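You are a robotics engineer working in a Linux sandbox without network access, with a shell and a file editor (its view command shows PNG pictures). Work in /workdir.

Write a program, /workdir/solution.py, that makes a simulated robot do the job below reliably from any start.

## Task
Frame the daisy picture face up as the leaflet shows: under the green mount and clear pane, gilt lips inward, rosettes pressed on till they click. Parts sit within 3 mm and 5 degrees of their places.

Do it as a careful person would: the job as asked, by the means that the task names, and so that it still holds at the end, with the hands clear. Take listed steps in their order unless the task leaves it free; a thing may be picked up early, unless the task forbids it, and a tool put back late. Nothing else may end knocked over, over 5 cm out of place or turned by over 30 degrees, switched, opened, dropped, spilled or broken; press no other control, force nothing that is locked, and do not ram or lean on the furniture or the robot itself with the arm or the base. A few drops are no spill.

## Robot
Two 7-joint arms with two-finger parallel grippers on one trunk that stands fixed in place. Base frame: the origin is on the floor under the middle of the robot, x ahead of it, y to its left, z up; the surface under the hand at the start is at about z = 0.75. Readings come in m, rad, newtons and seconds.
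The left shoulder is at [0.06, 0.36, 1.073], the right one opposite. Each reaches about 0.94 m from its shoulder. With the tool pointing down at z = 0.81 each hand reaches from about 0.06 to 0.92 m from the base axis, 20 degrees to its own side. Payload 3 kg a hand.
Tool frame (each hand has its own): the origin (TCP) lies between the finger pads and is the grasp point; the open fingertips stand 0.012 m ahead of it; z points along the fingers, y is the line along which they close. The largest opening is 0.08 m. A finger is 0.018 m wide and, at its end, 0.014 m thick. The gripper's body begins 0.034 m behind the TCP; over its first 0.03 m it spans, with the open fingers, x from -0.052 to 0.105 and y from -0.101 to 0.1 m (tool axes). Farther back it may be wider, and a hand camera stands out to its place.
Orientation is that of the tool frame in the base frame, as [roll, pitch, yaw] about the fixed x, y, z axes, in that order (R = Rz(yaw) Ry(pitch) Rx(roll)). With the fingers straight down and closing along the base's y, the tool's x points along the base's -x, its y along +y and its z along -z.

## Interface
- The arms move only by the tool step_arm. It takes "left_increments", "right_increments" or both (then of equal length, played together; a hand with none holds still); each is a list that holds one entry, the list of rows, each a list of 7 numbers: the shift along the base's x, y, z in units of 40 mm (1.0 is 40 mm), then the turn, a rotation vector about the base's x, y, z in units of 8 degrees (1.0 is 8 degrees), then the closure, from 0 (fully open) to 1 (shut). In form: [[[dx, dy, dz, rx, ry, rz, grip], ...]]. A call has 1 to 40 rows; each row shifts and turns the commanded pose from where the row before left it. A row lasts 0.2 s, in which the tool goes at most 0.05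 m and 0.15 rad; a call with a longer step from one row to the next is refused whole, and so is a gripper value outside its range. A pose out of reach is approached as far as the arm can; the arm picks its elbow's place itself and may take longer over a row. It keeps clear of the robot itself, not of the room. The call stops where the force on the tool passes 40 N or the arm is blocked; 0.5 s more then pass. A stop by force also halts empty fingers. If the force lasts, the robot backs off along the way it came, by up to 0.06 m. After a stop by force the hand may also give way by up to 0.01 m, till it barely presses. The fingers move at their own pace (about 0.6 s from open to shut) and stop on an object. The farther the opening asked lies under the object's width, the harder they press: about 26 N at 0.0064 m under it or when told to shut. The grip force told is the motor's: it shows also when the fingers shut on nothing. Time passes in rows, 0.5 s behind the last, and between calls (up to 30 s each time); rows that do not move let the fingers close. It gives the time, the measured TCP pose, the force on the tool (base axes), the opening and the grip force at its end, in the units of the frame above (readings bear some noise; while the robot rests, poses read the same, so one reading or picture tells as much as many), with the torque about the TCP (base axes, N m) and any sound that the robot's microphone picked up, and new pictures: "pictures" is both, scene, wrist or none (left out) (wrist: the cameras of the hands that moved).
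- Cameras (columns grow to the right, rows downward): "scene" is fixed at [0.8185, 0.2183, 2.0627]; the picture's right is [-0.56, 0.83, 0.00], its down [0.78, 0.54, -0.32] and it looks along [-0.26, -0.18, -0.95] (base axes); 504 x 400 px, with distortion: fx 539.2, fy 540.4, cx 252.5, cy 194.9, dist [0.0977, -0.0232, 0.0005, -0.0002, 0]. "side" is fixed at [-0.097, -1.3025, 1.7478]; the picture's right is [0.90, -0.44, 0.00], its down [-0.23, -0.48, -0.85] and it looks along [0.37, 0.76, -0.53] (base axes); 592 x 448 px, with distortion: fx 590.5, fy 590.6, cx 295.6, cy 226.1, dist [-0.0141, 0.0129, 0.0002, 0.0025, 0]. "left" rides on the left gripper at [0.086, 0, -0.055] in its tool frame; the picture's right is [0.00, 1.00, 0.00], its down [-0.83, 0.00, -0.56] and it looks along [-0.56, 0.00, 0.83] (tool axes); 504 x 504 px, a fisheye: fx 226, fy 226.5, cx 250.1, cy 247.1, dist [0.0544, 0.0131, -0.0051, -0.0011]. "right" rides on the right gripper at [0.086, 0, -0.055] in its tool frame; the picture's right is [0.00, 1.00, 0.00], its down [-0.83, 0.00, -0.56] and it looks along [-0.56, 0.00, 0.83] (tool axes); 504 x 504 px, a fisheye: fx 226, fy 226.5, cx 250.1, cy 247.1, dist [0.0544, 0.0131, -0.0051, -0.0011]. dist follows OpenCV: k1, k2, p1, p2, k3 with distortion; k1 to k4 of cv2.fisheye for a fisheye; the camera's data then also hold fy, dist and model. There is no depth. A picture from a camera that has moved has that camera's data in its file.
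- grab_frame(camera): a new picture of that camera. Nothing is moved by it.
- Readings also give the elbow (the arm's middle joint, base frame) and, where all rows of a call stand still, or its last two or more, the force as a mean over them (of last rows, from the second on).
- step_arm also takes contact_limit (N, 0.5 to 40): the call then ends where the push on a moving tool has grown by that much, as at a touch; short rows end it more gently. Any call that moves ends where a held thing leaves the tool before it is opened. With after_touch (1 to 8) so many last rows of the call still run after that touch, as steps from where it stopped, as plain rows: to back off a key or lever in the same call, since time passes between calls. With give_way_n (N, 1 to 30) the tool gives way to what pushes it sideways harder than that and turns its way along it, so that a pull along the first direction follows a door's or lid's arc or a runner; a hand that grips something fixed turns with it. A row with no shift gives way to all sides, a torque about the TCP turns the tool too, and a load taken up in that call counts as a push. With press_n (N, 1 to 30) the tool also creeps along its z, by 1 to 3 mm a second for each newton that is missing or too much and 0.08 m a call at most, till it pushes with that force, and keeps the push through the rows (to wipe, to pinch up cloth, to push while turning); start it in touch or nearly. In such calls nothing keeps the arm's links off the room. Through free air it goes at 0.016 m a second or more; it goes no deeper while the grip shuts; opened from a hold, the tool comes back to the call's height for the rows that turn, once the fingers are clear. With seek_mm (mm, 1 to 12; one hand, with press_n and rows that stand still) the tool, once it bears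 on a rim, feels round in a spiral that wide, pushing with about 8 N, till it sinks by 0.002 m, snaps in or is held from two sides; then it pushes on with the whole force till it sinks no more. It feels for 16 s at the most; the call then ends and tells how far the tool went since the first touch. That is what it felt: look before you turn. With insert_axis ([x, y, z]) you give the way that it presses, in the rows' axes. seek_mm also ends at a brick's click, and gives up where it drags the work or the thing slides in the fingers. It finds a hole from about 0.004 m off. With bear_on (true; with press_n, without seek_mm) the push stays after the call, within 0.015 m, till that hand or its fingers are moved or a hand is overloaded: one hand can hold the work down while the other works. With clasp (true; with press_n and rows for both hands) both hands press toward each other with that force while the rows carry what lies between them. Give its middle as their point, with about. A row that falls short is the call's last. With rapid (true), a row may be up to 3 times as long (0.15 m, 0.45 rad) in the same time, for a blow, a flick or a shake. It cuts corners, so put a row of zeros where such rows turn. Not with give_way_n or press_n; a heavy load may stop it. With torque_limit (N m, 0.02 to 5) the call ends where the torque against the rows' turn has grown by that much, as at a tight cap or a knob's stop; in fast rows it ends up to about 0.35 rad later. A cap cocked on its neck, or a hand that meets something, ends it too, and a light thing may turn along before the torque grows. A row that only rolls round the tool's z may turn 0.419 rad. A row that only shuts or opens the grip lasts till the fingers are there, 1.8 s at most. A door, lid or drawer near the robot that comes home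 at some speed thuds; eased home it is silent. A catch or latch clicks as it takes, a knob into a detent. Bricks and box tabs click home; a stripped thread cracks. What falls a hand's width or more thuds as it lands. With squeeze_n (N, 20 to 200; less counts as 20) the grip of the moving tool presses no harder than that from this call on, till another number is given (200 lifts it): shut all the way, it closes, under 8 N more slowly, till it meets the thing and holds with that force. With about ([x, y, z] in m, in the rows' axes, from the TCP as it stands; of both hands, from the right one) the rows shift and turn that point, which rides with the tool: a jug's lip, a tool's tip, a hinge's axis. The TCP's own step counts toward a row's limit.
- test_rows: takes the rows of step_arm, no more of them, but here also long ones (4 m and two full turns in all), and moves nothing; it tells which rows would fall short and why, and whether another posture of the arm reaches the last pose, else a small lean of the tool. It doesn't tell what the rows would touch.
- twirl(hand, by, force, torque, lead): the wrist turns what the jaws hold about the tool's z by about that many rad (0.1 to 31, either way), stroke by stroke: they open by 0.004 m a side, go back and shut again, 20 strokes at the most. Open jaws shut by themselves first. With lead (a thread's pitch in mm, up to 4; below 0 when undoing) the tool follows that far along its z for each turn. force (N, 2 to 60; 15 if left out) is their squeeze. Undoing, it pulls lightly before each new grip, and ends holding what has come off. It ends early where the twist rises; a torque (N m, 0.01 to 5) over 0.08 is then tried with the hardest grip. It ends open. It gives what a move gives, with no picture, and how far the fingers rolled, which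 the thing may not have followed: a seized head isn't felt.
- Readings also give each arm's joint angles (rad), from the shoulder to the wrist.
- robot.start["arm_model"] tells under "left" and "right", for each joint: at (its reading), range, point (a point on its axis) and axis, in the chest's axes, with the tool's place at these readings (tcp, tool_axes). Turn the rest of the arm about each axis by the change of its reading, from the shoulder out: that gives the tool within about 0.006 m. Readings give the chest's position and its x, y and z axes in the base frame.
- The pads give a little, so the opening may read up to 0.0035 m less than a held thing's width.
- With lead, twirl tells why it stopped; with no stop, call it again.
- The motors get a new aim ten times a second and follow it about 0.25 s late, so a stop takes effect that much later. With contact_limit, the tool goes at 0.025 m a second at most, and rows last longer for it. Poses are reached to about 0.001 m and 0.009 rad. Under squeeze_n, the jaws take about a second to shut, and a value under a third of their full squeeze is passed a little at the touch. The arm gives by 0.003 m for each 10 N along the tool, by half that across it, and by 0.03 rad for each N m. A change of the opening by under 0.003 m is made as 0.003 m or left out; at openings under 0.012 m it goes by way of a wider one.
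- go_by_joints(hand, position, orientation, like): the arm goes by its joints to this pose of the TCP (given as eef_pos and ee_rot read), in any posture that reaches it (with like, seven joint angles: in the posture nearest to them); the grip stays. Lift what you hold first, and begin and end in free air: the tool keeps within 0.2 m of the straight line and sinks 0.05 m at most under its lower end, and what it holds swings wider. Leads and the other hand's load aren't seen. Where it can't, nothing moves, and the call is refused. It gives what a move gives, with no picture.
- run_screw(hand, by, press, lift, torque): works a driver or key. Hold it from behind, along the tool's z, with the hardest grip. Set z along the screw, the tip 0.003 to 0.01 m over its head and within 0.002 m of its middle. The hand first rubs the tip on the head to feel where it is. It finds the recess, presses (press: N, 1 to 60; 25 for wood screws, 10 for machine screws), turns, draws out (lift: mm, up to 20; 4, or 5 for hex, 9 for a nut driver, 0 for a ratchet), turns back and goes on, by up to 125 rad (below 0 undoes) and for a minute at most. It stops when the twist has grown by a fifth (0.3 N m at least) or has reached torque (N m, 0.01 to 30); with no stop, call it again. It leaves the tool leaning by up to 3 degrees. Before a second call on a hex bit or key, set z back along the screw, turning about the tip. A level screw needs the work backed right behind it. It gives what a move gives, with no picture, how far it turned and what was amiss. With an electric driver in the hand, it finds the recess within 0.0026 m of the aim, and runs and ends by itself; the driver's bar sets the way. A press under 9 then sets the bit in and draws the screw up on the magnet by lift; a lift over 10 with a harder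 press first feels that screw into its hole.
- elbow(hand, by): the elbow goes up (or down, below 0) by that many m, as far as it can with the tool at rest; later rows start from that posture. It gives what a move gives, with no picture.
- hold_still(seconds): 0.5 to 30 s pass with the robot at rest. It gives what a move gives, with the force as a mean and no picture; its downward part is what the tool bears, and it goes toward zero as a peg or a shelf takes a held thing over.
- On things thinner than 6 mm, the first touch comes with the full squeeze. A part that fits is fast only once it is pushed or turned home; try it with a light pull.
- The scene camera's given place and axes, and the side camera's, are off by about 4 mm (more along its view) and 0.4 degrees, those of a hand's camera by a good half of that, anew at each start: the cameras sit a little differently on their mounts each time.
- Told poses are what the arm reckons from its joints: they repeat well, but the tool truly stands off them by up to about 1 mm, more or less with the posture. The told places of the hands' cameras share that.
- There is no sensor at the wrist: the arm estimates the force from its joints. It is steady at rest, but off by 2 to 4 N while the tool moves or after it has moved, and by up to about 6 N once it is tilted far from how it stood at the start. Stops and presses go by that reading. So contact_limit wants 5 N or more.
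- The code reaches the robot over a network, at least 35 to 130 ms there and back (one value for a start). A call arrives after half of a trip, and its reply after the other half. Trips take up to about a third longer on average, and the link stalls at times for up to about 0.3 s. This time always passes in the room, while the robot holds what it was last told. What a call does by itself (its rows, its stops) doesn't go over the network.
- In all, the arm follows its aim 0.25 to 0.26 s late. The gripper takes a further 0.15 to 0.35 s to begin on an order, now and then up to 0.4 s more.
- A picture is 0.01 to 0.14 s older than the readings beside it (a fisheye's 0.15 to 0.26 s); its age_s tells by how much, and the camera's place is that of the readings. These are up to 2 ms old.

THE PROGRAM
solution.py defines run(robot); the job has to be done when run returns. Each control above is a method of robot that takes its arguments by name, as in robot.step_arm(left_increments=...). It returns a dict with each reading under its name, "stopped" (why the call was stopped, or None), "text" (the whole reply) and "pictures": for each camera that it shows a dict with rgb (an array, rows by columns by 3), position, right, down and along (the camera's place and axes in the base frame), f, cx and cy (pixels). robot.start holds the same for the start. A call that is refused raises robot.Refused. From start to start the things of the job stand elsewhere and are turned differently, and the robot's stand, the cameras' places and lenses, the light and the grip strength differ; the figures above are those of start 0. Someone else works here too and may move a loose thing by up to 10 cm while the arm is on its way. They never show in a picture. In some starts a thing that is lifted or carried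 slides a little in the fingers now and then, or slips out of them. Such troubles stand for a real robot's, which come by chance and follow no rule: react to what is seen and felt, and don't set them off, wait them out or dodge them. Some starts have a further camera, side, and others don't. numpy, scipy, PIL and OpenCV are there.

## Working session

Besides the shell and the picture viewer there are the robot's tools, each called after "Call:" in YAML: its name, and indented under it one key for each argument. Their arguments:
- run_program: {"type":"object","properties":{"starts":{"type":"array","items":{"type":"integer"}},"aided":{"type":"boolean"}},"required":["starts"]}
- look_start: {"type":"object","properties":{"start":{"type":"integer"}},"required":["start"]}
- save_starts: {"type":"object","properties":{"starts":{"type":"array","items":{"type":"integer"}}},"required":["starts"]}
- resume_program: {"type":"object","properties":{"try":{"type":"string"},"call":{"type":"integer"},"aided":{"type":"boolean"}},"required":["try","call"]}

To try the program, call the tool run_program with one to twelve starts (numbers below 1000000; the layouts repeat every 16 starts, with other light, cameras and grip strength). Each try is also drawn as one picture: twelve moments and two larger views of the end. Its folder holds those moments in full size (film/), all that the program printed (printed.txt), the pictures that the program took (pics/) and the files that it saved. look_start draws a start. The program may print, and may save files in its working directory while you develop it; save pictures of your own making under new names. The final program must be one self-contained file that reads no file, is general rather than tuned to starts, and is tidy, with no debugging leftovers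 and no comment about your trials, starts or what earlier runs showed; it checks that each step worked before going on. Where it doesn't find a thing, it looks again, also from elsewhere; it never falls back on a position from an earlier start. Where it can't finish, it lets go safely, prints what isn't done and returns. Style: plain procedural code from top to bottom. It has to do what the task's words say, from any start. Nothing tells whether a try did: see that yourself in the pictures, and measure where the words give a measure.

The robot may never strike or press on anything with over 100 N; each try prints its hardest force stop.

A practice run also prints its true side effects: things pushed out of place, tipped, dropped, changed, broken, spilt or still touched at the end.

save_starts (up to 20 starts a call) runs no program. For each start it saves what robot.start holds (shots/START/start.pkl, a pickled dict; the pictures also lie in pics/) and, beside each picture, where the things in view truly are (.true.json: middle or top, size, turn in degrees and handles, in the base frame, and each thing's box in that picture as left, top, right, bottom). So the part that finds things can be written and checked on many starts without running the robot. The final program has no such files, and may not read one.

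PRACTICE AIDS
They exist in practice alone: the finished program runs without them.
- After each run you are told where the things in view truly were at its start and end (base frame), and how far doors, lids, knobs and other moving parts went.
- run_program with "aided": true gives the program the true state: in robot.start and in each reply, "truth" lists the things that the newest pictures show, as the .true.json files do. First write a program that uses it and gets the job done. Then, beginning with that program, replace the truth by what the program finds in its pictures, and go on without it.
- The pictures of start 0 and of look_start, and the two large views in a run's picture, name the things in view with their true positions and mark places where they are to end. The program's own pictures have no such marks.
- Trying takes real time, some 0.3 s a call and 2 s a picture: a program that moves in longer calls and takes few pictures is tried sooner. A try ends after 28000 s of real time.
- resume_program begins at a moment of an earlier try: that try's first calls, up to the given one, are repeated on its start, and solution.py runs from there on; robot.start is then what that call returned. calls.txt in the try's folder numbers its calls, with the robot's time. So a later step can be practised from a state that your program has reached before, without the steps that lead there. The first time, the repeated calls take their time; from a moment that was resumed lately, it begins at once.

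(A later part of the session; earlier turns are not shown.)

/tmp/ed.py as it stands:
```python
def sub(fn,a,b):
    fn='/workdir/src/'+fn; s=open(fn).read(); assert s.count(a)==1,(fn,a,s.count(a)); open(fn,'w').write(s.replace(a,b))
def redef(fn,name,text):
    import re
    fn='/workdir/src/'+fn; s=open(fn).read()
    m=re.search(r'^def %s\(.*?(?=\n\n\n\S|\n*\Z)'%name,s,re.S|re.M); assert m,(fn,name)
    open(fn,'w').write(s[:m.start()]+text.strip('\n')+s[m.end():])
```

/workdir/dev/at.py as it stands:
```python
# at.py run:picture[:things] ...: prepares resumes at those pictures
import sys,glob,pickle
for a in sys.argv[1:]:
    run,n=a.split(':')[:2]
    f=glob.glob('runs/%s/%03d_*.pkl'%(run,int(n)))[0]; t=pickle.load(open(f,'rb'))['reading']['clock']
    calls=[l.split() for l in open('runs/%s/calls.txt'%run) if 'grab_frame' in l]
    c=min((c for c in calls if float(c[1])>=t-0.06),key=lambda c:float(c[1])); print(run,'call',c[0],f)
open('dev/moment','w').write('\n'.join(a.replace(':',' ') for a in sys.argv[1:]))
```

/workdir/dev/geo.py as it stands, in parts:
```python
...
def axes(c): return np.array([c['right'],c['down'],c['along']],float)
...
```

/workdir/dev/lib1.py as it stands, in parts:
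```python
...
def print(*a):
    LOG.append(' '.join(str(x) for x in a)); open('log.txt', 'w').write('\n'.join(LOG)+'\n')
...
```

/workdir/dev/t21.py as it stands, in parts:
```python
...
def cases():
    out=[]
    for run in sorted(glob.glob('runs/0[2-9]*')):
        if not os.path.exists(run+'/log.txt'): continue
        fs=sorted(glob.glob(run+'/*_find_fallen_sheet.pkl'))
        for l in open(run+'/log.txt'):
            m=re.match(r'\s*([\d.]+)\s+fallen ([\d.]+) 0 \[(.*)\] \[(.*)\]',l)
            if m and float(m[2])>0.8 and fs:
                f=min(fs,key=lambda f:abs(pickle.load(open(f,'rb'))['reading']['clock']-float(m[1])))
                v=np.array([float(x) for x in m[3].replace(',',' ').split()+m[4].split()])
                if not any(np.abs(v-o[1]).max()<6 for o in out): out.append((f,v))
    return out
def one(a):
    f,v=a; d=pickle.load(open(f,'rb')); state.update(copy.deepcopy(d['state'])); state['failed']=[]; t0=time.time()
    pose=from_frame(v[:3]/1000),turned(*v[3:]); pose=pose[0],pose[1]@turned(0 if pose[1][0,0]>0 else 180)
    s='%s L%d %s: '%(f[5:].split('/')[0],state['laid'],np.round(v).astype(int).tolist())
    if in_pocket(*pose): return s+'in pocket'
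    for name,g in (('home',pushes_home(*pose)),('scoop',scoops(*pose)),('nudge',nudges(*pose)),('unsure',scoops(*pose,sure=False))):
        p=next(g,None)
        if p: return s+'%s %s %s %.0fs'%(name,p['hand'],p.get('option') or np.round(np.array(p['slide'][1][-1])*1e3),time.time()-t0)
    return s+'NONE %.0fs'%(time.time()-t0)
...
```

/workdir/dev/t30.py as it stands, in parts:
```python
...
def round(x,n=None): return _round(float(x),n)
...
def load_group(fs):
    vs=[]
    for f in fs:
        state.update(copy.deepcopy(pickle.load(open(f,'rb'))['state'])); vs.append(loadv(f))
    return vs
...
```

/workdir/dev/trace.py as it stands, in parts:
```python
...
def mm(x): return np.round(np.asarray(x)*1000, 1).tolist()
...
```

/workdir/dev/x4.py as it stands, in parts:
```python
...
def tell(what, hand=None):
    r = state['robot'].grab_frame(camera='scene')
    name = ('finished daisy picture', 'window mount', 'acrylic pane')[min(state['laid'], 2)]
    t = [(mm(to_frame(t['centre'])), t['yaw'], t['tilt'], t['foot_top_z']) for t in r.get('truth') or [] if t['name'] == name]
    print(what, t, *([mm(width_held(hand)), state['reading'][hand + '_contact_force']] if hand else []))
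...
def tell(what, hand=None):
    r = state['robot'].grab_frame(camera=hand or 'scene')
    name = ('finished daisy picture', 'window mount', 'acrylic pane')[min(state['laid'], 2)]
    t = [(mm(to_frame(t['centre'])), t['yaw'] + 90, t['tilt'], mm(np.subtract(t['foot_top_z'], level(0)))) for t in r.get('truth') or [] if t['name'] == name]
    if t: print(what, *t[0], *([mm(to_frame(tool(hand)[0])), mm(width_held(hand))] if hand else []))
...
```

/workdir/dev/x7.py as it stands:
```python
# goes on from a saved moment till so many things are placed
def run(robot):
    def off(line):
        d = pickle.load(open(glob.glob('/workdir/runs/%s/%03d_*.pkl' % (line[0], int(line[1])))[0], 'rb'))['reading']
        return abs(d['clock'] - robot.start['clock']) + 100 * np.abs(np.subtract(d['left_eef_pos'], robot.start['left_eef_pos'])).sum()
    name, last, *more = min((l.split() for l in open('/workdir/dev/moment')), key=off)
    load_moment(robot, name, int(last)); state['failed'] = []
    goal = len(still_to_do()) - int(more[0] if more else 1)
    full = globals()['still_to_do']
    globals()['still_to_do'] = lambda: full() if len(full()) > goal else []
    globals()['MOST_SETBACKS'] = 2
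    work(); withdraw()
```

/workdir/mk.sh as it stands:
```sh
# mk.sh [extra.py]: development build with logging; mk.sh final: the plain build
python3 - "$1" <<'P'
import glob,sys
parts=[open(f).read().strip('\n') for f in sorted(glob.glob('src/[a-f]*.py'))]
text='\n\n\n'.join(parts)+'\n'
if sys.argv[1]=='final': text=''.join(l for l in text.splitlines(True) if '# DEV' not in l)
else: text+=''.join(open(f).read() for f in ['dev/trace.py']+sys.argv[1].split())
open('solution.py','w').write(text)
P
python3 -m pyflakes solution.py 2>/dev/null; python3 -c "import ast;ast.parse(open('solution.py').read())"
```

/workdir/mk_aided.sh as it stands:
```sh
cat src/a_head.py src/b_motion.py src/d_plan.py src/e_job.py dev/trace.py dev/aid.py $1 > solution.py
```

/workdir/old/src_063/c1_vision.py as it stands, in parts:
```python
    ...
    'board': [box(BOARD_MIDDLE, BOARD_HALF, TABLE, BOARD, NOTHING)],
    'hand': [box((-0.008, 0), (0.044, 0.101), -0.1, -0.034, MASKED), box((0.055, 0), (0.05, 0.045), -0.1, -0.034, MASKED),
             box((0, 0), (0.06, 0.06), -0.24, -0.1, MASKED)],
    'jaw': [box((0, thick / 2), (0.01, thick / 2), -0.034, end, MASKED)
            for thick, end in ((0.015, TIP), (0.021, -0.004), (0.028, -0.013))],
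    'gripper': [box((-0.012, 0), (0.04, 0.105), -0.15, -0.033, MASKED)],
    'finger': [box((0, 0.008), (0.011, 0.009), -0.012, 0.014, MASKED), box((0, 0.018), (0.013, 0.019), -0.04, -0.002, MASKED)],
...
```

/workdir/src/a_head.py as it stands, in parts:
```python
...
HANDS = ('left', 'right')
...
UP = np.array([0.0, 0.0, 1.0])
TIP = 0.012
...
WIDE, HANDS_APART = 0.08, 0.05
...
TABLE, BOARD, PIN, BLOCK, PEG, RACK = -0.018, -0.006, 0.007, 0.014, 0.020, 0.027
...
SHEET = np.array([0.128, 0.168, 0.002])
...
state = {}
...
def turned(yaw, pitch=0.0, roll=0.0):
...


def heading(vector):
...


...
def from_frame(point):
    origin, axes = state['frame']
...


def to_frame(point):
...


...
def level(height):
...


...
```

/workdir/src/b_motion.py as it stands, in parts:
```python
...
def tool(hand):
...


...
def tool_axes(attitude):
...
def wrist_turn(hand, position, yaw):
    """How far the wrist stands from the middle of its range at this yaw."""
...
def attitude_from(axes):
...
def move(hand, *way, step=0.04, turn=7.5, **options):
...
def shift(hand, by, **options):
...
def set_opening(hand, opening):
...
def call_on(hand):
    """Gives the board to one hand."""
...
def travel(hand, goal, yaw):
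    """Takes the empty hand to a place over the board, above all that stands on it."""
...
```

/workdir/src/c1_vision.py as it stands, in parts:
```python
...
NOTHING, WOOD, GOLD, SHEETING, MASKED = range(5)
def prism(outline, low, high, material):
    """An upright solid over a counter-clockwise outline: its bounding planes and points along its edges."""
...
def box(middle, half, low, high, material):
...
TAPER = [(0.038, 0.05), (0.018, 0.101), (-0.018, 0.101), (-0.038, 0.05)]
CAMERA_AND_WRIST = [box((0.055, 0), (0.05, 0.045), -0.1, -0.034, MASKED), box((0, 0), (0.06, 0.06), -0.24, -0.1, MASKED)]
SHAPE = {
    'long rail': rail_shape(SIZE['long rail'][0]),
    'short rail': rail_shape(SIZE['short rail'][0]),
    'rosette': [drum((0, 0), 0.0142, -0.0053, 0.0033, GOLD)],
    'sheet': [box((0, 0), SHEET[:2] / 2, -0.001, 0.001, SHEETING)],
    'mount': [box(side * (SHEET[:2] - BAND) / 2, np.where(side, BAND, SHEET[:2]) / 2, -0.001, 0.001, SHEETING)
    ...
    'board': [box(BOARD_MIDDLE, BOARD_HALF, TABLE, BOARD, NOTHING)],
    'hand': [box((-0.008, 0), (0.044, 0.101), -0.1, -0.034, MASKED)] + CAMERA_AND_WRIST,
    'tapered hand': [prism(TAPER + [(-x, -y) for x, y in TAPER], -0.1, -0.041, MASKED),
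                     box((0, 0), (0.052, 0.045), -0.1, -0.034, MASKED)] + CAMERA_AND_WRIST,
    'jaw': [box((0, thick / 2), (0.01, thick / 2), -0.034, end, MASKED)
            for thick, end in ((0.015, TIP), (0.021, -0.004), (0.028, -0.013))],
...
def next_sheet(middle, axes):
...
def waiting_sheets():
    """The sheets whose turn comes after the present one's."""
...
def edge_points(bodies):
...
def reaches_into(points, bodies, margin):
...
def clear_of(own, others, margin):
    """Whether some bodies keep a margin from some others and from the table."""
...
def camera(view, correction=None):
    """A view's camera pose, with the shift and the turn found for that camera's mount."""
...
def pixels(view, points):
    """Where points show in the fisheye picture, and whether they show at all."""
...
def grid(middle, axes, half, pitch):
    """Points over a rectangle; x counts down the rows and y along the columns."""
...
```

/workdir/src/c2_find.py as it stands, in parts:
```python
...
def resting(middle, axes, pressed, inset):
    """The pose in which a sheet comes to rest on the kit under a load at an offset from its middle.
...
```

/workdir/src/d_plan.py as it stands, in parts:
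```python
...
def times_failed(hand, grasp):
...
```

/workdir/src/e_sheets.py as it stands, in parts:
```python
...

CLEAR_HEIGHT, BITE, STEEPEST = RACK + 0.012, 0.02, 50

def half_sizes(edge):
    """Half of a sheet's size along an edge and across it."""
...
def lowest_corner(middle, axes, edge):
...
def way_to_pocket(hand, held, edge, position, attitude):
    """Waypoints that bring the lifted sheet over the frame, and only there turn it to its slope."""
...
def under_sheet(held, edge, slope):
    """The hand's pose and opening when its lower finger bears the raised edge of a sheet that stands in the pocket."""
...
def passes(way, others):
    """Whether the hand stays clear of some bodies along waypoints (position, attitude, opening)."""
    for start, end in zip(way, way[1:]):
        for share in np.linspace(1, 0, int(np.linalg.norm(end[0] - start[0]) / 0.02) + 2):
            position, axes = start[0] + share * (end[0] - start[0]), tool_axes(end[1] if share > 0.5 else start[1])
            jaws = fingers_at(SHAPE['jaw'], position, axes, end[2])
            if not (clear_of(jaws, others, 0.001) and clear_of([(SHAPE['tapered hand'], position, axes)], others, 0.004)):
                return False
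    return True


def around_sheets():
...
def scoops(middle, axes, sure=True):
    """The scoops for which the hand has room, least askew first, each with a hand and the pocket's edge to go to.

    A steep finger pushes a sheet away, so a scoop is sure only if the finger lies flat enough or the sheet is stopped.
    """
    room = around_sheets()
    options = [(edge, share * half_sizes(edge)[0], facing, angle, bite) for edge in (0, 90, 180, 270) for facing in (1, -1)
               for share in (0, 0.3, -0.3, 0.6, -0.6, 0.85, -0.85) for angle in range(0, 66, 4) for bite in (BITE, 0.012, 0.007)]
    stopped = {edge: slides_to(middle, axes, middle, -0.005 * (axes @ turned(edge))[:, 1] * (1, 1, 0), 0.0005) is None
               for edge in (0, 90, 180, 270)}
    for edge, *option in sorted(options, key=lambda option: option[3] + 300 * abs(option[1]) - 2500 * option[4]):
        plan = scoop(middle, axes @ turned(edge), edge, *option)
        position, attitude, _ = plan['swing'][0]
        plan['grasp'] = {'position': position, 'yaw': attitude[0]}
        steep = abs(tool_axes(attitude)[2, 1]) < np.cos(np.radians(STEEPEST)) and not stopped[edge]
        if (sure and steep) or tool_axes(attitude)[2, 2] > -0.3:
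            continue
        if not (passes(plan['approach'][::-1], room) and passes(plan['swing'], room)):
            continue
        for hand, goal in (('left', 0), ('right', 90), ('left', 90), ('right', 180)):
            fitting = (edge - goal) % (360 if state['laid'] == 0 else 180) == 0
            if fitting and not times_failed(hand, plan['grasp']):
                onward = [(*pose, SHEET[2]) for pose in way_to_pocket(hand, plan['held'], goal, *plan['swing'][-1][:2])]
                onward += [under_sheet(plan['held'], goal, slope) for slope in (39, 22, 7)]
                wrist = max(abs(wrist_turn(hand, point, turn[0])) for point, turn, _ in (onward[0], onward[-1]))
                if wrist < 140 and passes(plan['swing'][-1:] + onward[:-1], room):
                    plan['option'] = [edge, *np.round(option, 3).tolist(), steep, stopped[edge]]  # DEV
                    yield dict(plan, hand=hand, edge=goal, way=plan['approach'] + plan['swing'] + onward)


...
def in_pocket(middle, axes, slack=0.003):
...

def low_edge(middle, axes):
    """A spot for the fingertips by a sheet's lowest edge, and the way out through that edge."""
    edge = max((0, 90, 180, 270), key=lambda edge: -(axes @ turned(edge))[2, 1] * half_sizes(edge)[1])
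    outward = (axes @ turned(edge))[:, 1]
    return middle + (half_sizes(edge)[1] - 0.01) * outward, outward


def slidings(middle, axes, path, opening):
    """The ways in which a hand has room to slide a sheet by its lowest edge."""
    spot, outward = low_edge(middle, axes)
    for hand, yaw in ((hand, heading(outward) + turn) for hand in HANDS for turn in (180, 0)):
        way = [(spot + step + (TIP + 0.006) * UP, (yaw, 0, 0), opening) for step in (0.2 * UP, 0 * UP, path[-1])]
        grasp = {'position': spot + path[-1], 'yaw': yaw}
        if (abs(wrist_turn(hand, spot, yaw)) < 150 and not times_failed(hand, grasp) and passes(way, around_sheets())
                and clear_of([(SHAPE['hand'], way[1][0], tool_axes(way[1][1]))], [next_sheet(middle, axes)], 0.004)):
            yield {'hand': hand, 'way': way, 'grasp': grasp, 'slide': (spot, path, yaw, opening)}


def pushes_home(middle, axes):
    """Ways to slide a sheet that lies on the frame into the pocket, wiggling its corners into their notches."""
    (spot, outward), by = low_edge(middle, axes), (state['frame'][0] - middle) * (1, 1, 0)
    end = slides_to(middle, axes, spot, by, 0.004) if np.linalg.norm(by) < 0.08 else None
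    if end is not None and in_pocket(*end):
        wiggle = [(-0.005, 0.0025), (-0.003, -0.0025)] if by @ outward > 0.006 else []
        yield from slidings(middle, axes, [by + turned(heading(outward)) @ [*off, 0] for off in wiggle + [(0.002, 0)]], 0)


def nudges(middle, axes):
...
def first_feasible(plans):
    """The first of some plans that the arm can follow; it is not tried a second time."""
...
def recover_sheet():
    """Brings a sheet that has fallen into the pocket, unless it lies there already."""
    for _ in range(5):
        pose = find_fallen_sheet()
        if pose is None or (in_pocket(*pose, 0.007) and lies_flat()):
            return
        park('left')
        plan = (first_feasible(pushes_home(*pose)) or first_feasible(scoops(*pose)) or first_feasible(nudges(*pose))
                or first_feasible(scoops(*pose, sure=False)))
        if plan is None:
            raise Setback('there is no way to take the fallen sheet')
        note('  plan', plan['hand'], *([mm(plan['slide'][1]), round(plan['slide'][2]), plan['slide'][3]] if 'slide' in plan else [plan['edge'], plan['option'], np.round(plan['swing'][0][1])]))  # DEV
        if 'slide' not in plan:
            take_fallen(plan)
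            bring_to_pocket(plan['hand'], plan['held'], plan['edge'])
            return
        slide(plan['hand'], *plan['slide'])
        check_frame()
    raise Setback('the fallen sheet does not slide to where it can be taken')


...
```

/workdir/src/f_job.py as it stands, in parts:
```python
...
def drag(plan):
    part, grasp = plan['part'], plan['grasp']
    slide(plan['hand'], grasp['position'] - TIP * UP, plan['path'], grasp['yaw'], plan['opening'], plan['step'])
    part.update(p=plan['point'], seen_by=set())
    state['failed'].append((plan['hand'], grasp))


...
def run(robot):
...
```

```bash
cd /workdir && python3 - <<'E'
exec(open('/tmp/ed.py').read())
sub('c1_vision.py', """    'hand': [box((-0.008, 0), (0.044, 0.101), -0.1, -0.034, MASKED)] + CAMERA_AND_WRIST,
    'tapered hand': [prism(TAPER + [(-x, -y) for x, y in TAPER], -0.1, -0.041, MASKED),
                     box((0, 0), (0.052, 0.045), -0.1, -0.034, MASKED)] + CAMERA_AND_WRIST,
""", """    'hand': [box((-0.008, 0), (0.044, 0.101), -0.1, -0.034, MASKED), box((0.055, 0), (0.05, 0.045), -0.1, -0.034, MASKED),
             box((0, 0), (0.06, 0.06), -0.24, -0.1, MASKED)],
    'slim hand': [prism(TAPER + [(-x, -y) for x, y in TAPER], -0.1, -0.041, MASKED), box((0, 0), (0.06, 0.06), -0.24, -0.1, MASKED),
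                  box((0, 0), (0.052, 0.03), -0.1, -0.045, MASKED), box((0.075, 0), (0.025, 0.045), -0.1, -0.053, MASKED)],
""")
sub('c1_vision.py', "CAMERA_AND_WRIST = [box((0.055, 0), (0.05, 0.045), -0.1, -0.034, MASKED), box((0, 0), (0.06, 0.06), -0.24, -0.1, MASKED)]\n", "")
sub('e_sheets.py', "SHAPE['tapered hand']", "SHAPE['slim hand']")
sub('e_sheets.py', "CLEAR_HEIGHT, BITE, STEEPEST = RACK + 0.012, 0.02, 50", "CLEAR_HEIGHT, BITE, STEEPEST = RACK + 0.012, 0.018, 30\nEDGES = (0, 90, 180, 270)")
redef('e_sheets.py','scoop','''
def scoop(middle, axes, edge, slack, offset, facing, angle, bite):
    """A way to take a fallen sheet by an edge with fingers that stand steeper than the sheet by an angle.

    The lower finger pushes the sheet on by its slack and raises the edge till the sheet has swung into
    line with the fingers, which then shut.
    """
    across, hand_axes = half_sizes(edge)[1], axes @ tool_axes((0, 0, angle - 90))
    attitude, foot = attitude_from(hand_axes * (facing, facing, 1)), middle + slack + axes @ [offset, -across, 0]

    def bearing(share, opening, short=0.0):
        rim = foot + (2 * across - 0.002) * axes @ turned(0, 0, share * angle)[:, 1]
        return rim + hand_axes @ [0, short - opening / 2, np.interp(share, (0.5, 1), (bite, BITE)) - TIP], attitude, opening

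    swing = [bearing(share, min(WIDE, 0.012 + 0.002 * (1 - share) * angle)) for share in np.linspace(0, 1, 7)]
    own = (tool_axes((0, 0, -90)) * (facing, facing, 1)).T
    held = own @ [-offset, BITE - TIP - across, 0], own
    hung, shut = tool_axes(attitude), bearing(1, SHEET[2])
    rise = max(level(CLEAR_HEIGHT) - lowest_corner(shut[0] + hung @ held[0], hung @ own, edge), 0.005)
    beside = bearing(0, swing[0][2], 0.006)[0] - slack
    drawn_back = beside - 0.05 * hand_axes[:, 2]
    approach = [(point, attitude, swing[0][2]) for point in (np.array([*drawn_back[:2], level(0.29)]), drawn_back, beside)]
    return {'held': held, 'approach': approach, 'swing': swing + [(shut[0] + rise * UP, attitude, SHEET[2])]}
''')
redef('e_sheets.py','scoops','''
def stop_for(middle, axes, edge):
    """How far a sheet that is pushed at an edge slides before its far edge is stopped, and where along that edge."""
    (along, across), forward, room = half_sizes(edge), -turned(heading(axes[:, 1]))[:, 0], around_sheets()
    offsets = np.linspace(-along, along, 29)
    foot = middle + 0.002 * UP - across * axes[:, 1] + offsets[:, None] * axes[:, 0]
    for gap in (0.002, 0.005, 0.008):
        if reaches_into(foot + gap * forward, room, 0):
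            met = [reaches_into(point[None] + (gap + 0.005) * forward, room, 0) for point in foot]
            return (gap - 0.002) * forward, offsets[met]
    return 0 * forward, offsets[:0]


def scoops(middle, axes, sure=True):
    """The scoops for which the hand has room, least askew first, each with a hand and the pocket's edge to go to.

    A steep finger pushes a sheet away, so a scoop is sure only if the finger lies flat or the sheet is stopped behind it.
    """
    room, stops = around_sheets(), {edge: stop_for(middle, axes @ turned(edge), edge) for edge in EDGES}
    options = [(edge, share * half_sizes(edge)[0], facing, angle, bite) for edge in EDGES for facing in (1, -1)
               for share in (0, 0.3, -0.3, 0.6, -0.6, 0.85, -0.85) for angle in range(0, 66, 6) for bite in (BITE, 0.012, 0.007)]
    for edge, offset, facing, angle, bite in sorted(options, key=lambda option: option[3] + 300 * abs(option[1]) - 2500 * option[4]):
        (slack, met), own = stops[edge], axes @ turned(edge)
        _, flatness, descent = own[2] @ tool_axes((0, 0, angle - 90))
        stopped = (met < offset + 0.02).any() and (met > offset - 0.02).any()
        if descent > -0.3 or (sure and not (stopped or angle < 10 or abs(flatness) > np.cos(np.radians(STEEPEST)))):
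            continue
        plan = scoop(middle, own, edge, slack, offset, facing, angle, bite)
        plan['grasp'] = {'position': plan['swing'][0][0], 'yaw': plan['swing'][0][1][0]}
        if not (passes(plan['approach'][::-1], room) and passes(plan['swing'], room)):
            continue
        for hand, goal in (('left', 0), ('right', 90), ('left', 90), ('right', 180)):
            fitting = (edge - goal) % (360 if state['laid'] == 0 else 180) == 0
            if fitting and not times_failed(hand, plan['grasp']):
                onward = [(*pose, SHEET[2]) for pose in way_to_pocket(hand, plan['held'], goal, *plan['swing'][-1][:2])]
                onward += [under_sheet(plan['held'], goal, slope) for slope in (39, 22, 7)]
                wrist = max(abs(wrist_turn(hand, point, turn[0])) for point, turn, _ in (onward[0], onward[-1]))
                if wrist < 140 and passes(plan['swing'][-1:] + onward[:-1], room):
                    plan['option'] = [edge, float(np.round(offset, 3)), facing, angle, bite, bool(stopped), float(np.round(np.linalg.norm(slack), 3))]  # DEV
                    yield dict(plan, hand=hand, edge=goal, way=plan['approach'] + plan['swing'] + onward)
''')
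redef('e_sheets.py','slides_to','''
def slid_poses(middle, axes, spot, by, inset):
    """The poses, 2 mm apart, of a sheet that is pressed at a spot and slid along, till it catches on something."""
    steps, pressed = int(np.linalg.norm(by) / 0.002) + 1, 0.97 * (spot - middle)
    poses = [(middle, axes)]
    for step in range(steps):
        (middle, axes), lifted = resting(middle + by / steps, axes, pressed, inset)
        if lifted > (0.001 + 0.003 * np.hypot(*axes[:2, 2]) if step else 0.004):
            break
        poses.append((middle, axes))
    return poses
''')
redef('e_sheets.py','low_edge','''
def pressing_spots(middle, axes):
    """Spots for the fingertips, each with the way out through its edge.

    One is by the sheet's lowest edge. Others are by a short edge that lies on the rack, where a press levels the sheet.
    """
    edge = max(EDGES, key=lambda edge: -(axes @ turned(edge))[2, 1] * half_sizes(edge)[1])
    outward = (axes @ turned(edge))[:, 1]
    yield middle + (half_sizes(edge)[1] - 0.01) * outward, outward
    for side, offset in product((1, -1), (0, 0.02, -0.02)):
        spot = middle + axes @ [offset, side * (SHEET[1] / 2 - 0.005), 0]
        (levelled, level_axes), _ = resting(middle, axes, 0.97 * (spot - middle), 0.0015)
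        if abs(levelled[2] - level(RACK)) < 0.002 and level_axes[2, 2] > 0.999 and spot[2] < level(RACK + 0.008):
            yield np.array([*spot[:2], levelled[2]]), side * axes[:, 1]
''')
redef('e_sheets.py','slidings','''
def slidings(middle, axes, spot, outward, path, opening):
    """The ways in which a hand has room to slide a sheet, upright or leaning over it."""
    pressed = [next_sheet(middle, axes), next_sheet(*resting(middle, axes, 0.97 * (spot - middle), 0.0015)[0])]
    for (turn, pitch), hand in product(((180, 0), (0, 0), (0, -32)), HANDS):
        attitude = (heading(outward) + turn, pitch, 0)
        way = [(spot + step + (TIP + 0.006) * UP, attitude, opening) for step in (0.2 * UP, 0 * UP, path[-1])]
        grasp = {'position': spot + path[-1], 'yaw': attitude[0]}
        if (abs(wrist_turn(hand, spot, attitude[0])) < 150 and not times_failed(hand, grasp) and passes(way, around_sheets())
                and clear_of([(SHAPE['slim hand'], way[1][0], tool_axes(attitude))], pressed, 0.004)):
            yield {'hand': hand, 'way': way, 'grasp': grasp, 'slide': (spot, path, attitude, opening)}
''')
redef('e_sheets.py','pushes_home','''
def pushes_home(middle, axes):
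    """Ways to slide a sheet that lies on the frame into the pocket, wiggling its corners into their notches."""
    (spot, outward), by = next(pressing_spots(middle, axes)), (state['frame'][0] - middle) * (1, 1, 0)
    if np.linalg.norm(by) < 0.08 and in_pocket(*resting(*slid_poses(middle, axes, spot, by, 0.004)[-1], 0 * UP, 0.004)[0]):
        wiggle = [(-0.005, 0.0025), (-0.003, -0.0025)] if by @ outward > 0.006 else []
        path = [by + turned(heading(outward)) @ [*off, 0] for off in wiggle + [(0.002, 0)]]
        yield from slidings(middle, axes, spot, outward, path, 0)
''')
redef('e_sheets.py','nudges','''
def nudges(middle, axes, more=0):
    """Ways to slide a fallen sheet to where it can be scooped up or pushed home, at once or after so many more nudges."""
    options = []
    for (spot, outward), direction in product(pressing_spots(middle, axes), (180, 90, -90, 135, -135, 0, 45, -45)):
        poses = slid_poses(middle, axes, spot, 0.08 * turned(heading(axes[:, 0]) + direction)[:, 0], 0.0015)
        counts = {len(poses) - 1} if more else {8, 15, 25, len(poses) - 1}
        options += [(count, spot, outward, poses[count]) for count in counts if 2 < count < len(poses)]
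    for _, spot, outward, pose in sorted(options, key=lambda option: option[0]):
        by, end = (pose[0] - middle) * (1, 1, 0), resting(*pose, 0 * UP, 0.0015)[0]
        off_the_board = to_frame(end[0])[0] < min(-0.08, to_frame(middle)[0])
        toward_rack = by @ state['frame'][1][:, 1] > 0.005
        if off_the_board or (toward_rack and reaches_into(edge_points([next_sheet(*end)]), waiting_sheets(), 0.003)):
            continue
        ways = list(slidings(middle, axes, spot, outward, [by], 0.04 if spot[2] < level(RACK) else 0))
        if ways and any(nudges(*end, more - 1) if more else chain(pushes_home(*end), scoops(*end))):
            yield from ways
''')
sub('e_sheets.py',"""                or first_feasible(scoops(*pose, sure=False)))""","""                or first_feasible(nudges(*pose, 1)) or first_feasible(scoops(*pose, sure=False)))""")
sub('e_sheets.py',"round(plan['slide'][2]),","np.round(plan['slide'][2]), mm(to_frame(plan['slide'][0])),")
redef('b_motion.py','slide','''
def slide(hand, top, path, attitude, opening, step=0.003):
    """Bears on something with the fingertips and draws it through a path of offsets from there."""
    call_on(hand)
    set_opening(hand, opening)
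    if attitude[1]:
        travel(hand, top + 0.2 * UP, attitude[0])
        move(hand, (top + 0.2 * UP, attitude), (top + (TIP + 0.025) * UP, attitude))
    else:
        travel(hand, top + (TIP + 0.025) * UP, attitude[0])
    move(hand, (top + (TIP - 0.01) * UP, attitude), step=0.0015, contact_limit=5)
    move(hand, *[(tool(hand)[0] + by, attitude) for by in [0, 0, 0, *path]], step=step, press_n=5)
    shift(hand, (0.2 if attitude[1] else 0.03) * UP, step=0.012)
''')
sub('f_job.py',"plan['path'], grasp['yaw'], plan['opening']","plan['path'], (grasp['yaw'], 0, 0), plan['opening']")
s=open('dev/t21.py').read()
s=s.replace("('nudge',nudges(*pose)),","('nudge',nudges(*pose)),('nudge2',nudges(*pose,1)),").replace("np.round(np.array(p['slide'][1][-1])*1e3)","(np.round(np.array(p['slide'][1][-1])*1e3).tolist(),np.round(to_frame(p['slide'][0])*1e3).tolist(),np.round(p['slide'][2]).tolist())")
s=s.replace("runs/0[2-9]*","runs/0[1-9]*").replace(r"fallen ([\d.]+) 0 \[",r"fallen ([\d.]+) [\d.]+ \[").replace("if m and float(m[2])>0.8 and fs:","if m and float(m[2])>0.8 and fs and (int(run[5:8])>28 or not first):\n                first.append(1)").replace("        for l in open(run","        first=[]\n        for l in open(run")
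open('dev/t21.py','w').write(s)
E
timeout 570 python3 dev/t21.py
```

```text
018_start15 L2 [-8, 183, 26, -1, 0, 16]: scoop left [0, 0.0, 1, 24, 0.018, True, 0.003] 0s
018_start16 L2 [7, 386, 6, -5, 0, -17]: nudge left ([-7.0, -80.0, 0.0], [13.0, 456.0, -15.0], [265.0, 0.0, 0.0]) 49s
018_start19 L1 [5, 192, 22, 1, 9, 10]: nudge right ([-0.0, 12.0, 0.0], [5.0, 120.0, 8.0], [90.0, 0.0, 0.0]) 6s
018_start20 L1 [-12, 260, 98, 0, 0, 56]: unsure right [90, 0.0, 1, 36, 0.018, False, 0.0] 9s
018_start23 L0 [-10, 228, 104, 0, 0, 65]: unsure left [0, 0.0, 1, 36, 0.018, False, 0.0] 12s
018_start27 L0 [12, 119, 22, -6, -4, 11]: nudge right ([2.0, 16.0, 0.0], [5.0, 46.0, 9.0], [85.0, 0.0, 0.0]) 3s
018_start28 L0 [-9, 181, 38, 0, 0, 31]: unsure right [90, 0.0, 1, 36, 0.018, False, 0.0] 1s
019_start15 L0 [5, 185, 38, -6, 0, 31]: unsure right [90, 0.025, 1, 42, 0.012, False, 0.0] 4s
019_start20 L2 [-1, -1, 6, 0, 0, 0]: in pocket
019_start27 L1 [-30, 194, 20, 4, -10, 10]: nudge right ([-22.0, 19.0, 0.0], [-22.0, 121.0, 8.0], [96.0, 0.0, 0.0]) 20s
019_start28 L0 [15, 114, 18, -13, -5, 8]: nudge right ([-4.0, -16.0, 0.0], [-0.0, 42.0, 8.0], [78.0, 0.0, 0.0]) 8s
020_start0 L0 [0, 65, 13, 0, 0, 8]: home right ([1.0, -67.0, 0.0], [0.0, -8.0, 3.0], [90.0, 0.0, 0.0]) 0s
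020_start1 L2 [0, 15, 10, 0, 0, 4]: home right ([-0.0, -17.0, 0.0], [0.0, -59.0, 5.0], [90.0, 0.0, 0.0]) 0s
020_start15 L1 [21, 54, 12, -7, -4, 3]: nudge2 right ([-1.0, -6.0, -0.0], [11.0, -19.0, 8.0], [83.0, 0.0, 0.0]) 20s
020_start2 L0 [8, 25, 12, -4, -7, 2]: nudge left ([29.0, -2.0, 0.0], [-46.0, 29.0, 6.0], [356.0, 0.0, 0.0]) 16s
020_start3 L1 [-6, 170, 100, 1, 0, -68]: scoop left [180, 0.0, 1, 0, 0.018, True, 0.0] 0s
021_start109 L1 [0, 3, 13, 0, 0, 4]: home right ([-0.0, -5.0, 0.0], [-2.0, -71.0, 8.0], [90.0, 0.0, 0.0]) 0s
021_start118 L1 [-35, 203, 21, 4, -11, 9]: nudge right ([-19.0, -22.0, 0.0], [-27.0, 130.0, 9.0], [96.0, 0.0, 0.0]) 24s
033_start2 L0 [7, 11, 12, -3, 0, 7]: scoop left [0, 0.0, 1, 54, 0.007, True, 0.003] 2s
034_start14 L2 [13, 14, 12, 0, -1, 7]: nudge right ([21.0, 21.0, 0.0], [14.0, -59.0, 3.0], [90.0, 0.0, 0.0]) 6s
034_start14 L2 [13, -1, 5, 0, 0, 0]: NONE 7s
035_start15 L1 [23, 64, 11, -7, -3, 4]: nudge2 right ([-2.0, -17.0, 0.0], [13.0, -9.0, 7.0], [83.0, 0.0, 0.0]) 20s
035_start15 L1 [28, 82, 12, -10, -3, 5]: nudge right ([3.0, 15.0, 0.0], [15.0, 9.0, 6.0], [80.0, 0.0, 0.0]) 3s
037_start118 L1 [-38, 197, 20, -2, -9, 10]: nudge right ([-12.0, 0.0, -0.0], [-38.0, 124.0, 6.0], [89.0, 0.0, 0.0]) 3s
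037_start118 L1 [-28, 196, 20, -7, -8, 12]: nudge right ([-29.0, 4.0, -0.0], [-34.0, 123.0, 6.0], [85.0, 0.0, 0.0]) 7s
037_start118 L1 [-27, 190, 28, -2, 0, 24]: nudge right ([-23.0, 1.0, -0.0], [-29.0, 122.0, -2.0], [88.0, 0.0, 0.0]) 5s
040_start15 L1 [28, 96, 12, -8, -5, -8]: scoop left [180, 0.0, 1, 36, 0.007, True, 0.0] 1s
041_start118 L1 [-46, 201, 13, -4, 0, 13]: scoop right [90, 0.05, 1, 48, 0.018, True, 0.0] 1s
041_start118 L1 [-35, 195, 23, 0, 26, 0]: scoop right [90, 0.0, 1, 12, 0.018, True, 0.0] 0s
061_start147 L1 [-12, 218, 14, 0, 0, 13]: nudge2 right ([0.0, -25.0, -0.0], [-12.0, 146.0, -3.0], [90.0, 0.0, 0.0]) 39s
061_start147 L1 [-3, 206, 23, -6, 12, 10]: nudge left ([-2.0, -16.0, 0.0], [-13.0, 134.0, 10.0], [82.0, 0.0, 0.0]) 6s
061_start147 L1 [13, 204, 21, -2, 11, 9]: nudge left ([-16.0, 0.0, 0.0], [8.0, 132.0, 9.0], [86.0, 0.0, 0.0]) 4s
061_start147 L1 [31, 206, 14, -2, 0, 13]: nudge2 right ([-0.0, -14.0, -0.0], [29.0, 134.0, -3.0], [88.0, 0.0, 0.0]) 12s
```

```bash
cd /workdir && python3 - <<'E'
exec(open('/tmp/ed.py').read())
sub('e_sheets.py',"for (turn, pitch), hand in product(((180, 0), (0, 0), (0, -32)), HANDS):","for hand, turn, pitch in chain(product(HANDS, (180, 0), [0]), product(HANDS, [0], [-32])):")
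E
cat > dev/x16.py <<'E'
# tells where the sheet truly is after each slide
_slide16 = slide
def slide(hand, *a):
    _slide16(hand, *a); tell('  slid', hand)
E
python3 dev/at.py 061_start147:13 && sh mk.sh "dev/x4.py dev/x7.py dev/x16.py"
```

```text
061_start147 call 88 runs/061_start147/013_check_frame.pkl
```

Call:
resume_program:
  try: "061_start147"
  call: 88
  aided: true

```text
start 147: the program ran to its end; ended at 717 s after 219 calls; force stops 0; side effects: none; picture: runs/070_start147/film.png
truly, at the start (base frame, m): frame back middle [0.525, 0.07, 0.775], turned -90.0 degrees; finished daisy picture middle [0.515, 0.268, 0.851], turned 90.0 degrees; window mount middle [0.515, 0.324, 0.851], turned -90.0 degrees; acrylic pane middle [0.515, 0.368, 0.851], turned 90.0 degrees; long frame rail middle [0.628, -0.239, 0.769], turned 20.0 degrees; long frame rail middle [0.525, -0.165, 0.769], turned -90.0 degrees; short frame rail middle [0.457, -0.152, 0.769], turned -124.0 degrees; short frame rail middle [0.361, -0.208, 0.769], turned 107.0 degrees; corner rosette middle [0.396, 0.233, 0.768], turned 26.0 degrees; corner rosette middle [0.384, -0.022, 0.768], turned -180.0 degrees; corner rosette middle [0.464, -0.067, 0.768], turned 86.0 degrees; corner rosette middle [0.347, -0.114, 0.763], turned -151.0 degrees; leaflet middle [0.772, 0.07, 0.895], turned -90.0 degrees; framing drawing board middle [0.615, 0.07, 0.773], turned -90.0 degrees
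truly, at the end (base frame, m): frame back middle [0.526, 0.069, 0.775], turned -90.0 degrees; finished daisy picture middle [0.526, 0.068, 0.769], turned -90.0 degrees; window mount middle [0.527, 0.069, 0.771], turned -90.0 degrees; acrylic pane middle [0.515, 0.373, 0.851], turned -90.0 degrees; long frame rail middle [0.628, -0.239, 0.769], turned 20.0 degrees; long frame rail middle [0.525, -0.165, 0.769], turned -90.0 degrees; short frame rail middle [0.457, -0.152, 0.769], turned -124.0 degrees; short frame rail middle [0.361, -0.208, 0.769], turned 107.0 degrees; corner rosette middle [0.396, 0.233, 0.768], turned 26.0 degrees; corner rosette middle [0.384, -0.022, 0.768], turned -180.0 degrees; corner rosette middle [0.464, -0.067, 0.768], turned 86.0 degrees; corner rosette middle [0.347, -0.114, 0.763], turned -152.0 degrees; daisy card set middle [0.64, -0.607, 0.759], turned -93.0 degrees; teal gift box left front ear middle [0.659, -0.71, 0.751], turned to 0.0 degrees (shut 90.0, open 0.0); red paint tin middle [0.74, -0.607, 0.76], turned -87.0 degrees
truly, parts that move: teal gift box left front ear turns from 90 (shut) to 0 (open) degrees: 0 at the start, 0 to 0 on the way, 0 at the end
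  slid [-11.0, 193.2, 13.4] 0.0 13 [-6.6, 32.4] [-11.7, 118.3, 40.2] 39.9
  slid [-46.0, 196.3, 13.4] 0.0 13 [-6.6, 32.4] [-32.3, 273.4, 242.9] 0.0
swung [-46.5, 193.6, 13.3] 1.0 13 [-6.7, 32.3] [-67.5, 226.3, 106.4] 12.2
Setback: the fingers did not shut on the sheet
swung [-36.1, 193.6, 22.3] 0.0 24 [-6.7, 51.3] [-48.6, 194.8, 117.2] 11.8
Setback: the fingers did not shut on the sheet
swung [-24.4, 193.5, 39.3] 0.0 44 [-6.7, 84.3] [-62.8, 192.7, 82.8] 11.8
```

```bash
cd /workdir && grep -v "follow\|racked" $(ls -d runs/*_start147 | tail -1)/log.txt | cut -c1-170
```

```text
 195.8   fallen 0.90 0 [-11.8, 217.7, 13.8] [ 0.1  0.2 12.9]
 208.0   plan left [[0.0, -26.0, -0.0]] [-90.   0.   0.] [-11.7, 145.5, -2.6] 0.04
 248.3    touch slide [-0.3, -1.1, 12.3] [1.0, 1.2, -0.3]
 274.8   fallen 0.87 0 [-11.4, 194.1, 13.7] [ 0.2  0.2 12.7]
 287.7   plan left [[-41.0, -0.1, 0.0]] [ 90. -32.   0.] [8.4, 271.2, 28.0] 0
 330.4    touch slide [-0.2, 0.1, 14.2] [2.2, -1.1, 3.8]
 360.5   fallen 0.86 0 [-45.7, 196.1, 13.6] [ 0.2 -0.1 13. ]
 379.1   fallen 0.87 0 [-45.7, 196.0, 13.9] [ 0.2 -0.  13.1]
 403.0   plan right 90 [90, 0.05, 1, 42, 0.018, True, 0.0] [ 90. -13. -48.]
 417.1    free take_fallen [-0.2, -0.1, -0.7] [-0.8, -1.4, 0.4]
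 427.1   swung 0.0
 429.9 RAISE next_step Setback('the fingers did not shut on the sheet')
 463.9   fallen 0.86 0 [-47.0, 193.0, 13.6] [ 1.  -0.4 12.6]
 482.2   fallen 0.88 0 [-46.9, 192.9, 14.0] [ 1.1 -0.2 12.8]
 505.3    refused left [492.2, 120.2, 814.4] [-90.   0.  36.] 22 (row 3: the arm would meet the robot's body; short by 0.019 m and 0.14 rad; another postur
 505.3    refused left [492.2, 120.2, 814.4] [-90.   0.  36.] 22 (row 3: joint 4 at its end (1 is at the shoulder); short by 0.052 m and 0.401 rad; another
 505.3    refused right [492.2, 95.0, 814.4] [ 90.   0. -36.] 22 (row 4: the arm would meet the other arm; short by 0.141 m and 0.0 rad; another posture of
 505.3    refused left [492.2, 95.0, 814.4] [-90.   0.  36.] 22 (row 3: the arm would meet the robot's body; short by 0.051 m and 0.367 rad; another postu
 505.3    refused left [492.2, 120.2, 814.4] [-90.   0.  36.] 22 (row 3: joint 4 at its end (1 is at the shoulder); short by 0.025 m and 0.192 rad; another
 505.3   plan right 90 [90, 0.025, 1, 54, 0.012, True, 0.0] [ 91. -13. -36.]
 521.5    free take_fallen [0.2, 0.1, -0.0] [-1.1, -2.4, 0.8]
 534.2   swung 0.0
 537.0 RAISE next_step Setback('the fingers did not shut on the sheet')
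 576.3   fallen 0.85 0 [-36.4, 193.7, 23.0] [ 0.4 24.7  0.8]
 595.0   fallen 0.86 0 [-36.4, 193.4, 23.1] [ 0.5 24.3  1.2]
 618.9   plan right 90 [90, 0.0, 1, 18, 0.018, True, 0.0] [ 90.  -1. -48.]
 631.5    free take_fallen [-0.1, 0.0, 0.1] [-1.4, -3.3, 1.6]
 637.2   swung 1.5
 649.4   sheet in hand 0.90 [1.2, -4.5, -0.3] [ 0.1  0.1 -0.8] [0.6, -0.0, -0.1]
 659.0    free stand_in_pocket [-0.0, -0.2, 0.6] [-2.9, -3.3, 1.3]
 699.6   felt 0.0
 707.5   felt 0.2
 711.6   twist -0.0 0.94
 711.6   twist -0.1 0.95
```

```bash
cd /workdir && cat > dev/t42.py <<'E'
# plan views of the empty rack at the height of its top
exec(open('dev/t30.py').read().split("if __name__")[0])
ims=[]
for run in ('061_start144','061_start145','057_start133','057_start138'):
    f=sorted(glob.glob('runs/%s/*_survey.pkl'%run))[0]
    v=load_group([f])[0]
    pts=grid(from_frame([-0.01,0.25,RACK]),state['frame'][1],(0.07,0.09),0.0004)
    u,w,_=pixels(v,pts); im=cv2.remap(np.ascontiguousarray(v['picture']['rgb'][:,:,::-1]),u.astype(np.float32),w.astype(np.float32),cv2.INTER_CUBIC)
    for x in (-55,-35,15,35): r=int((x+10)/0.4+175); im[r,::6]=(0,0,255)
    for y in (183,317): c=int((y-250)/0.4+225); im[::6,c]=(255,0,0)
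    print(mm(to_frame(camera(v)[0]))); ims.append(im)
cv2.imwrite('/tmp/a.png',np.vstack([np.hstack(ims[:2]),np.hstack(ims[2:])]))
E
python3 dev/t42.py
```

```text
[-126, 271, 229]
[-124, 269, 221]
[-126, 271, 226]
[-129, 271, 226]
```

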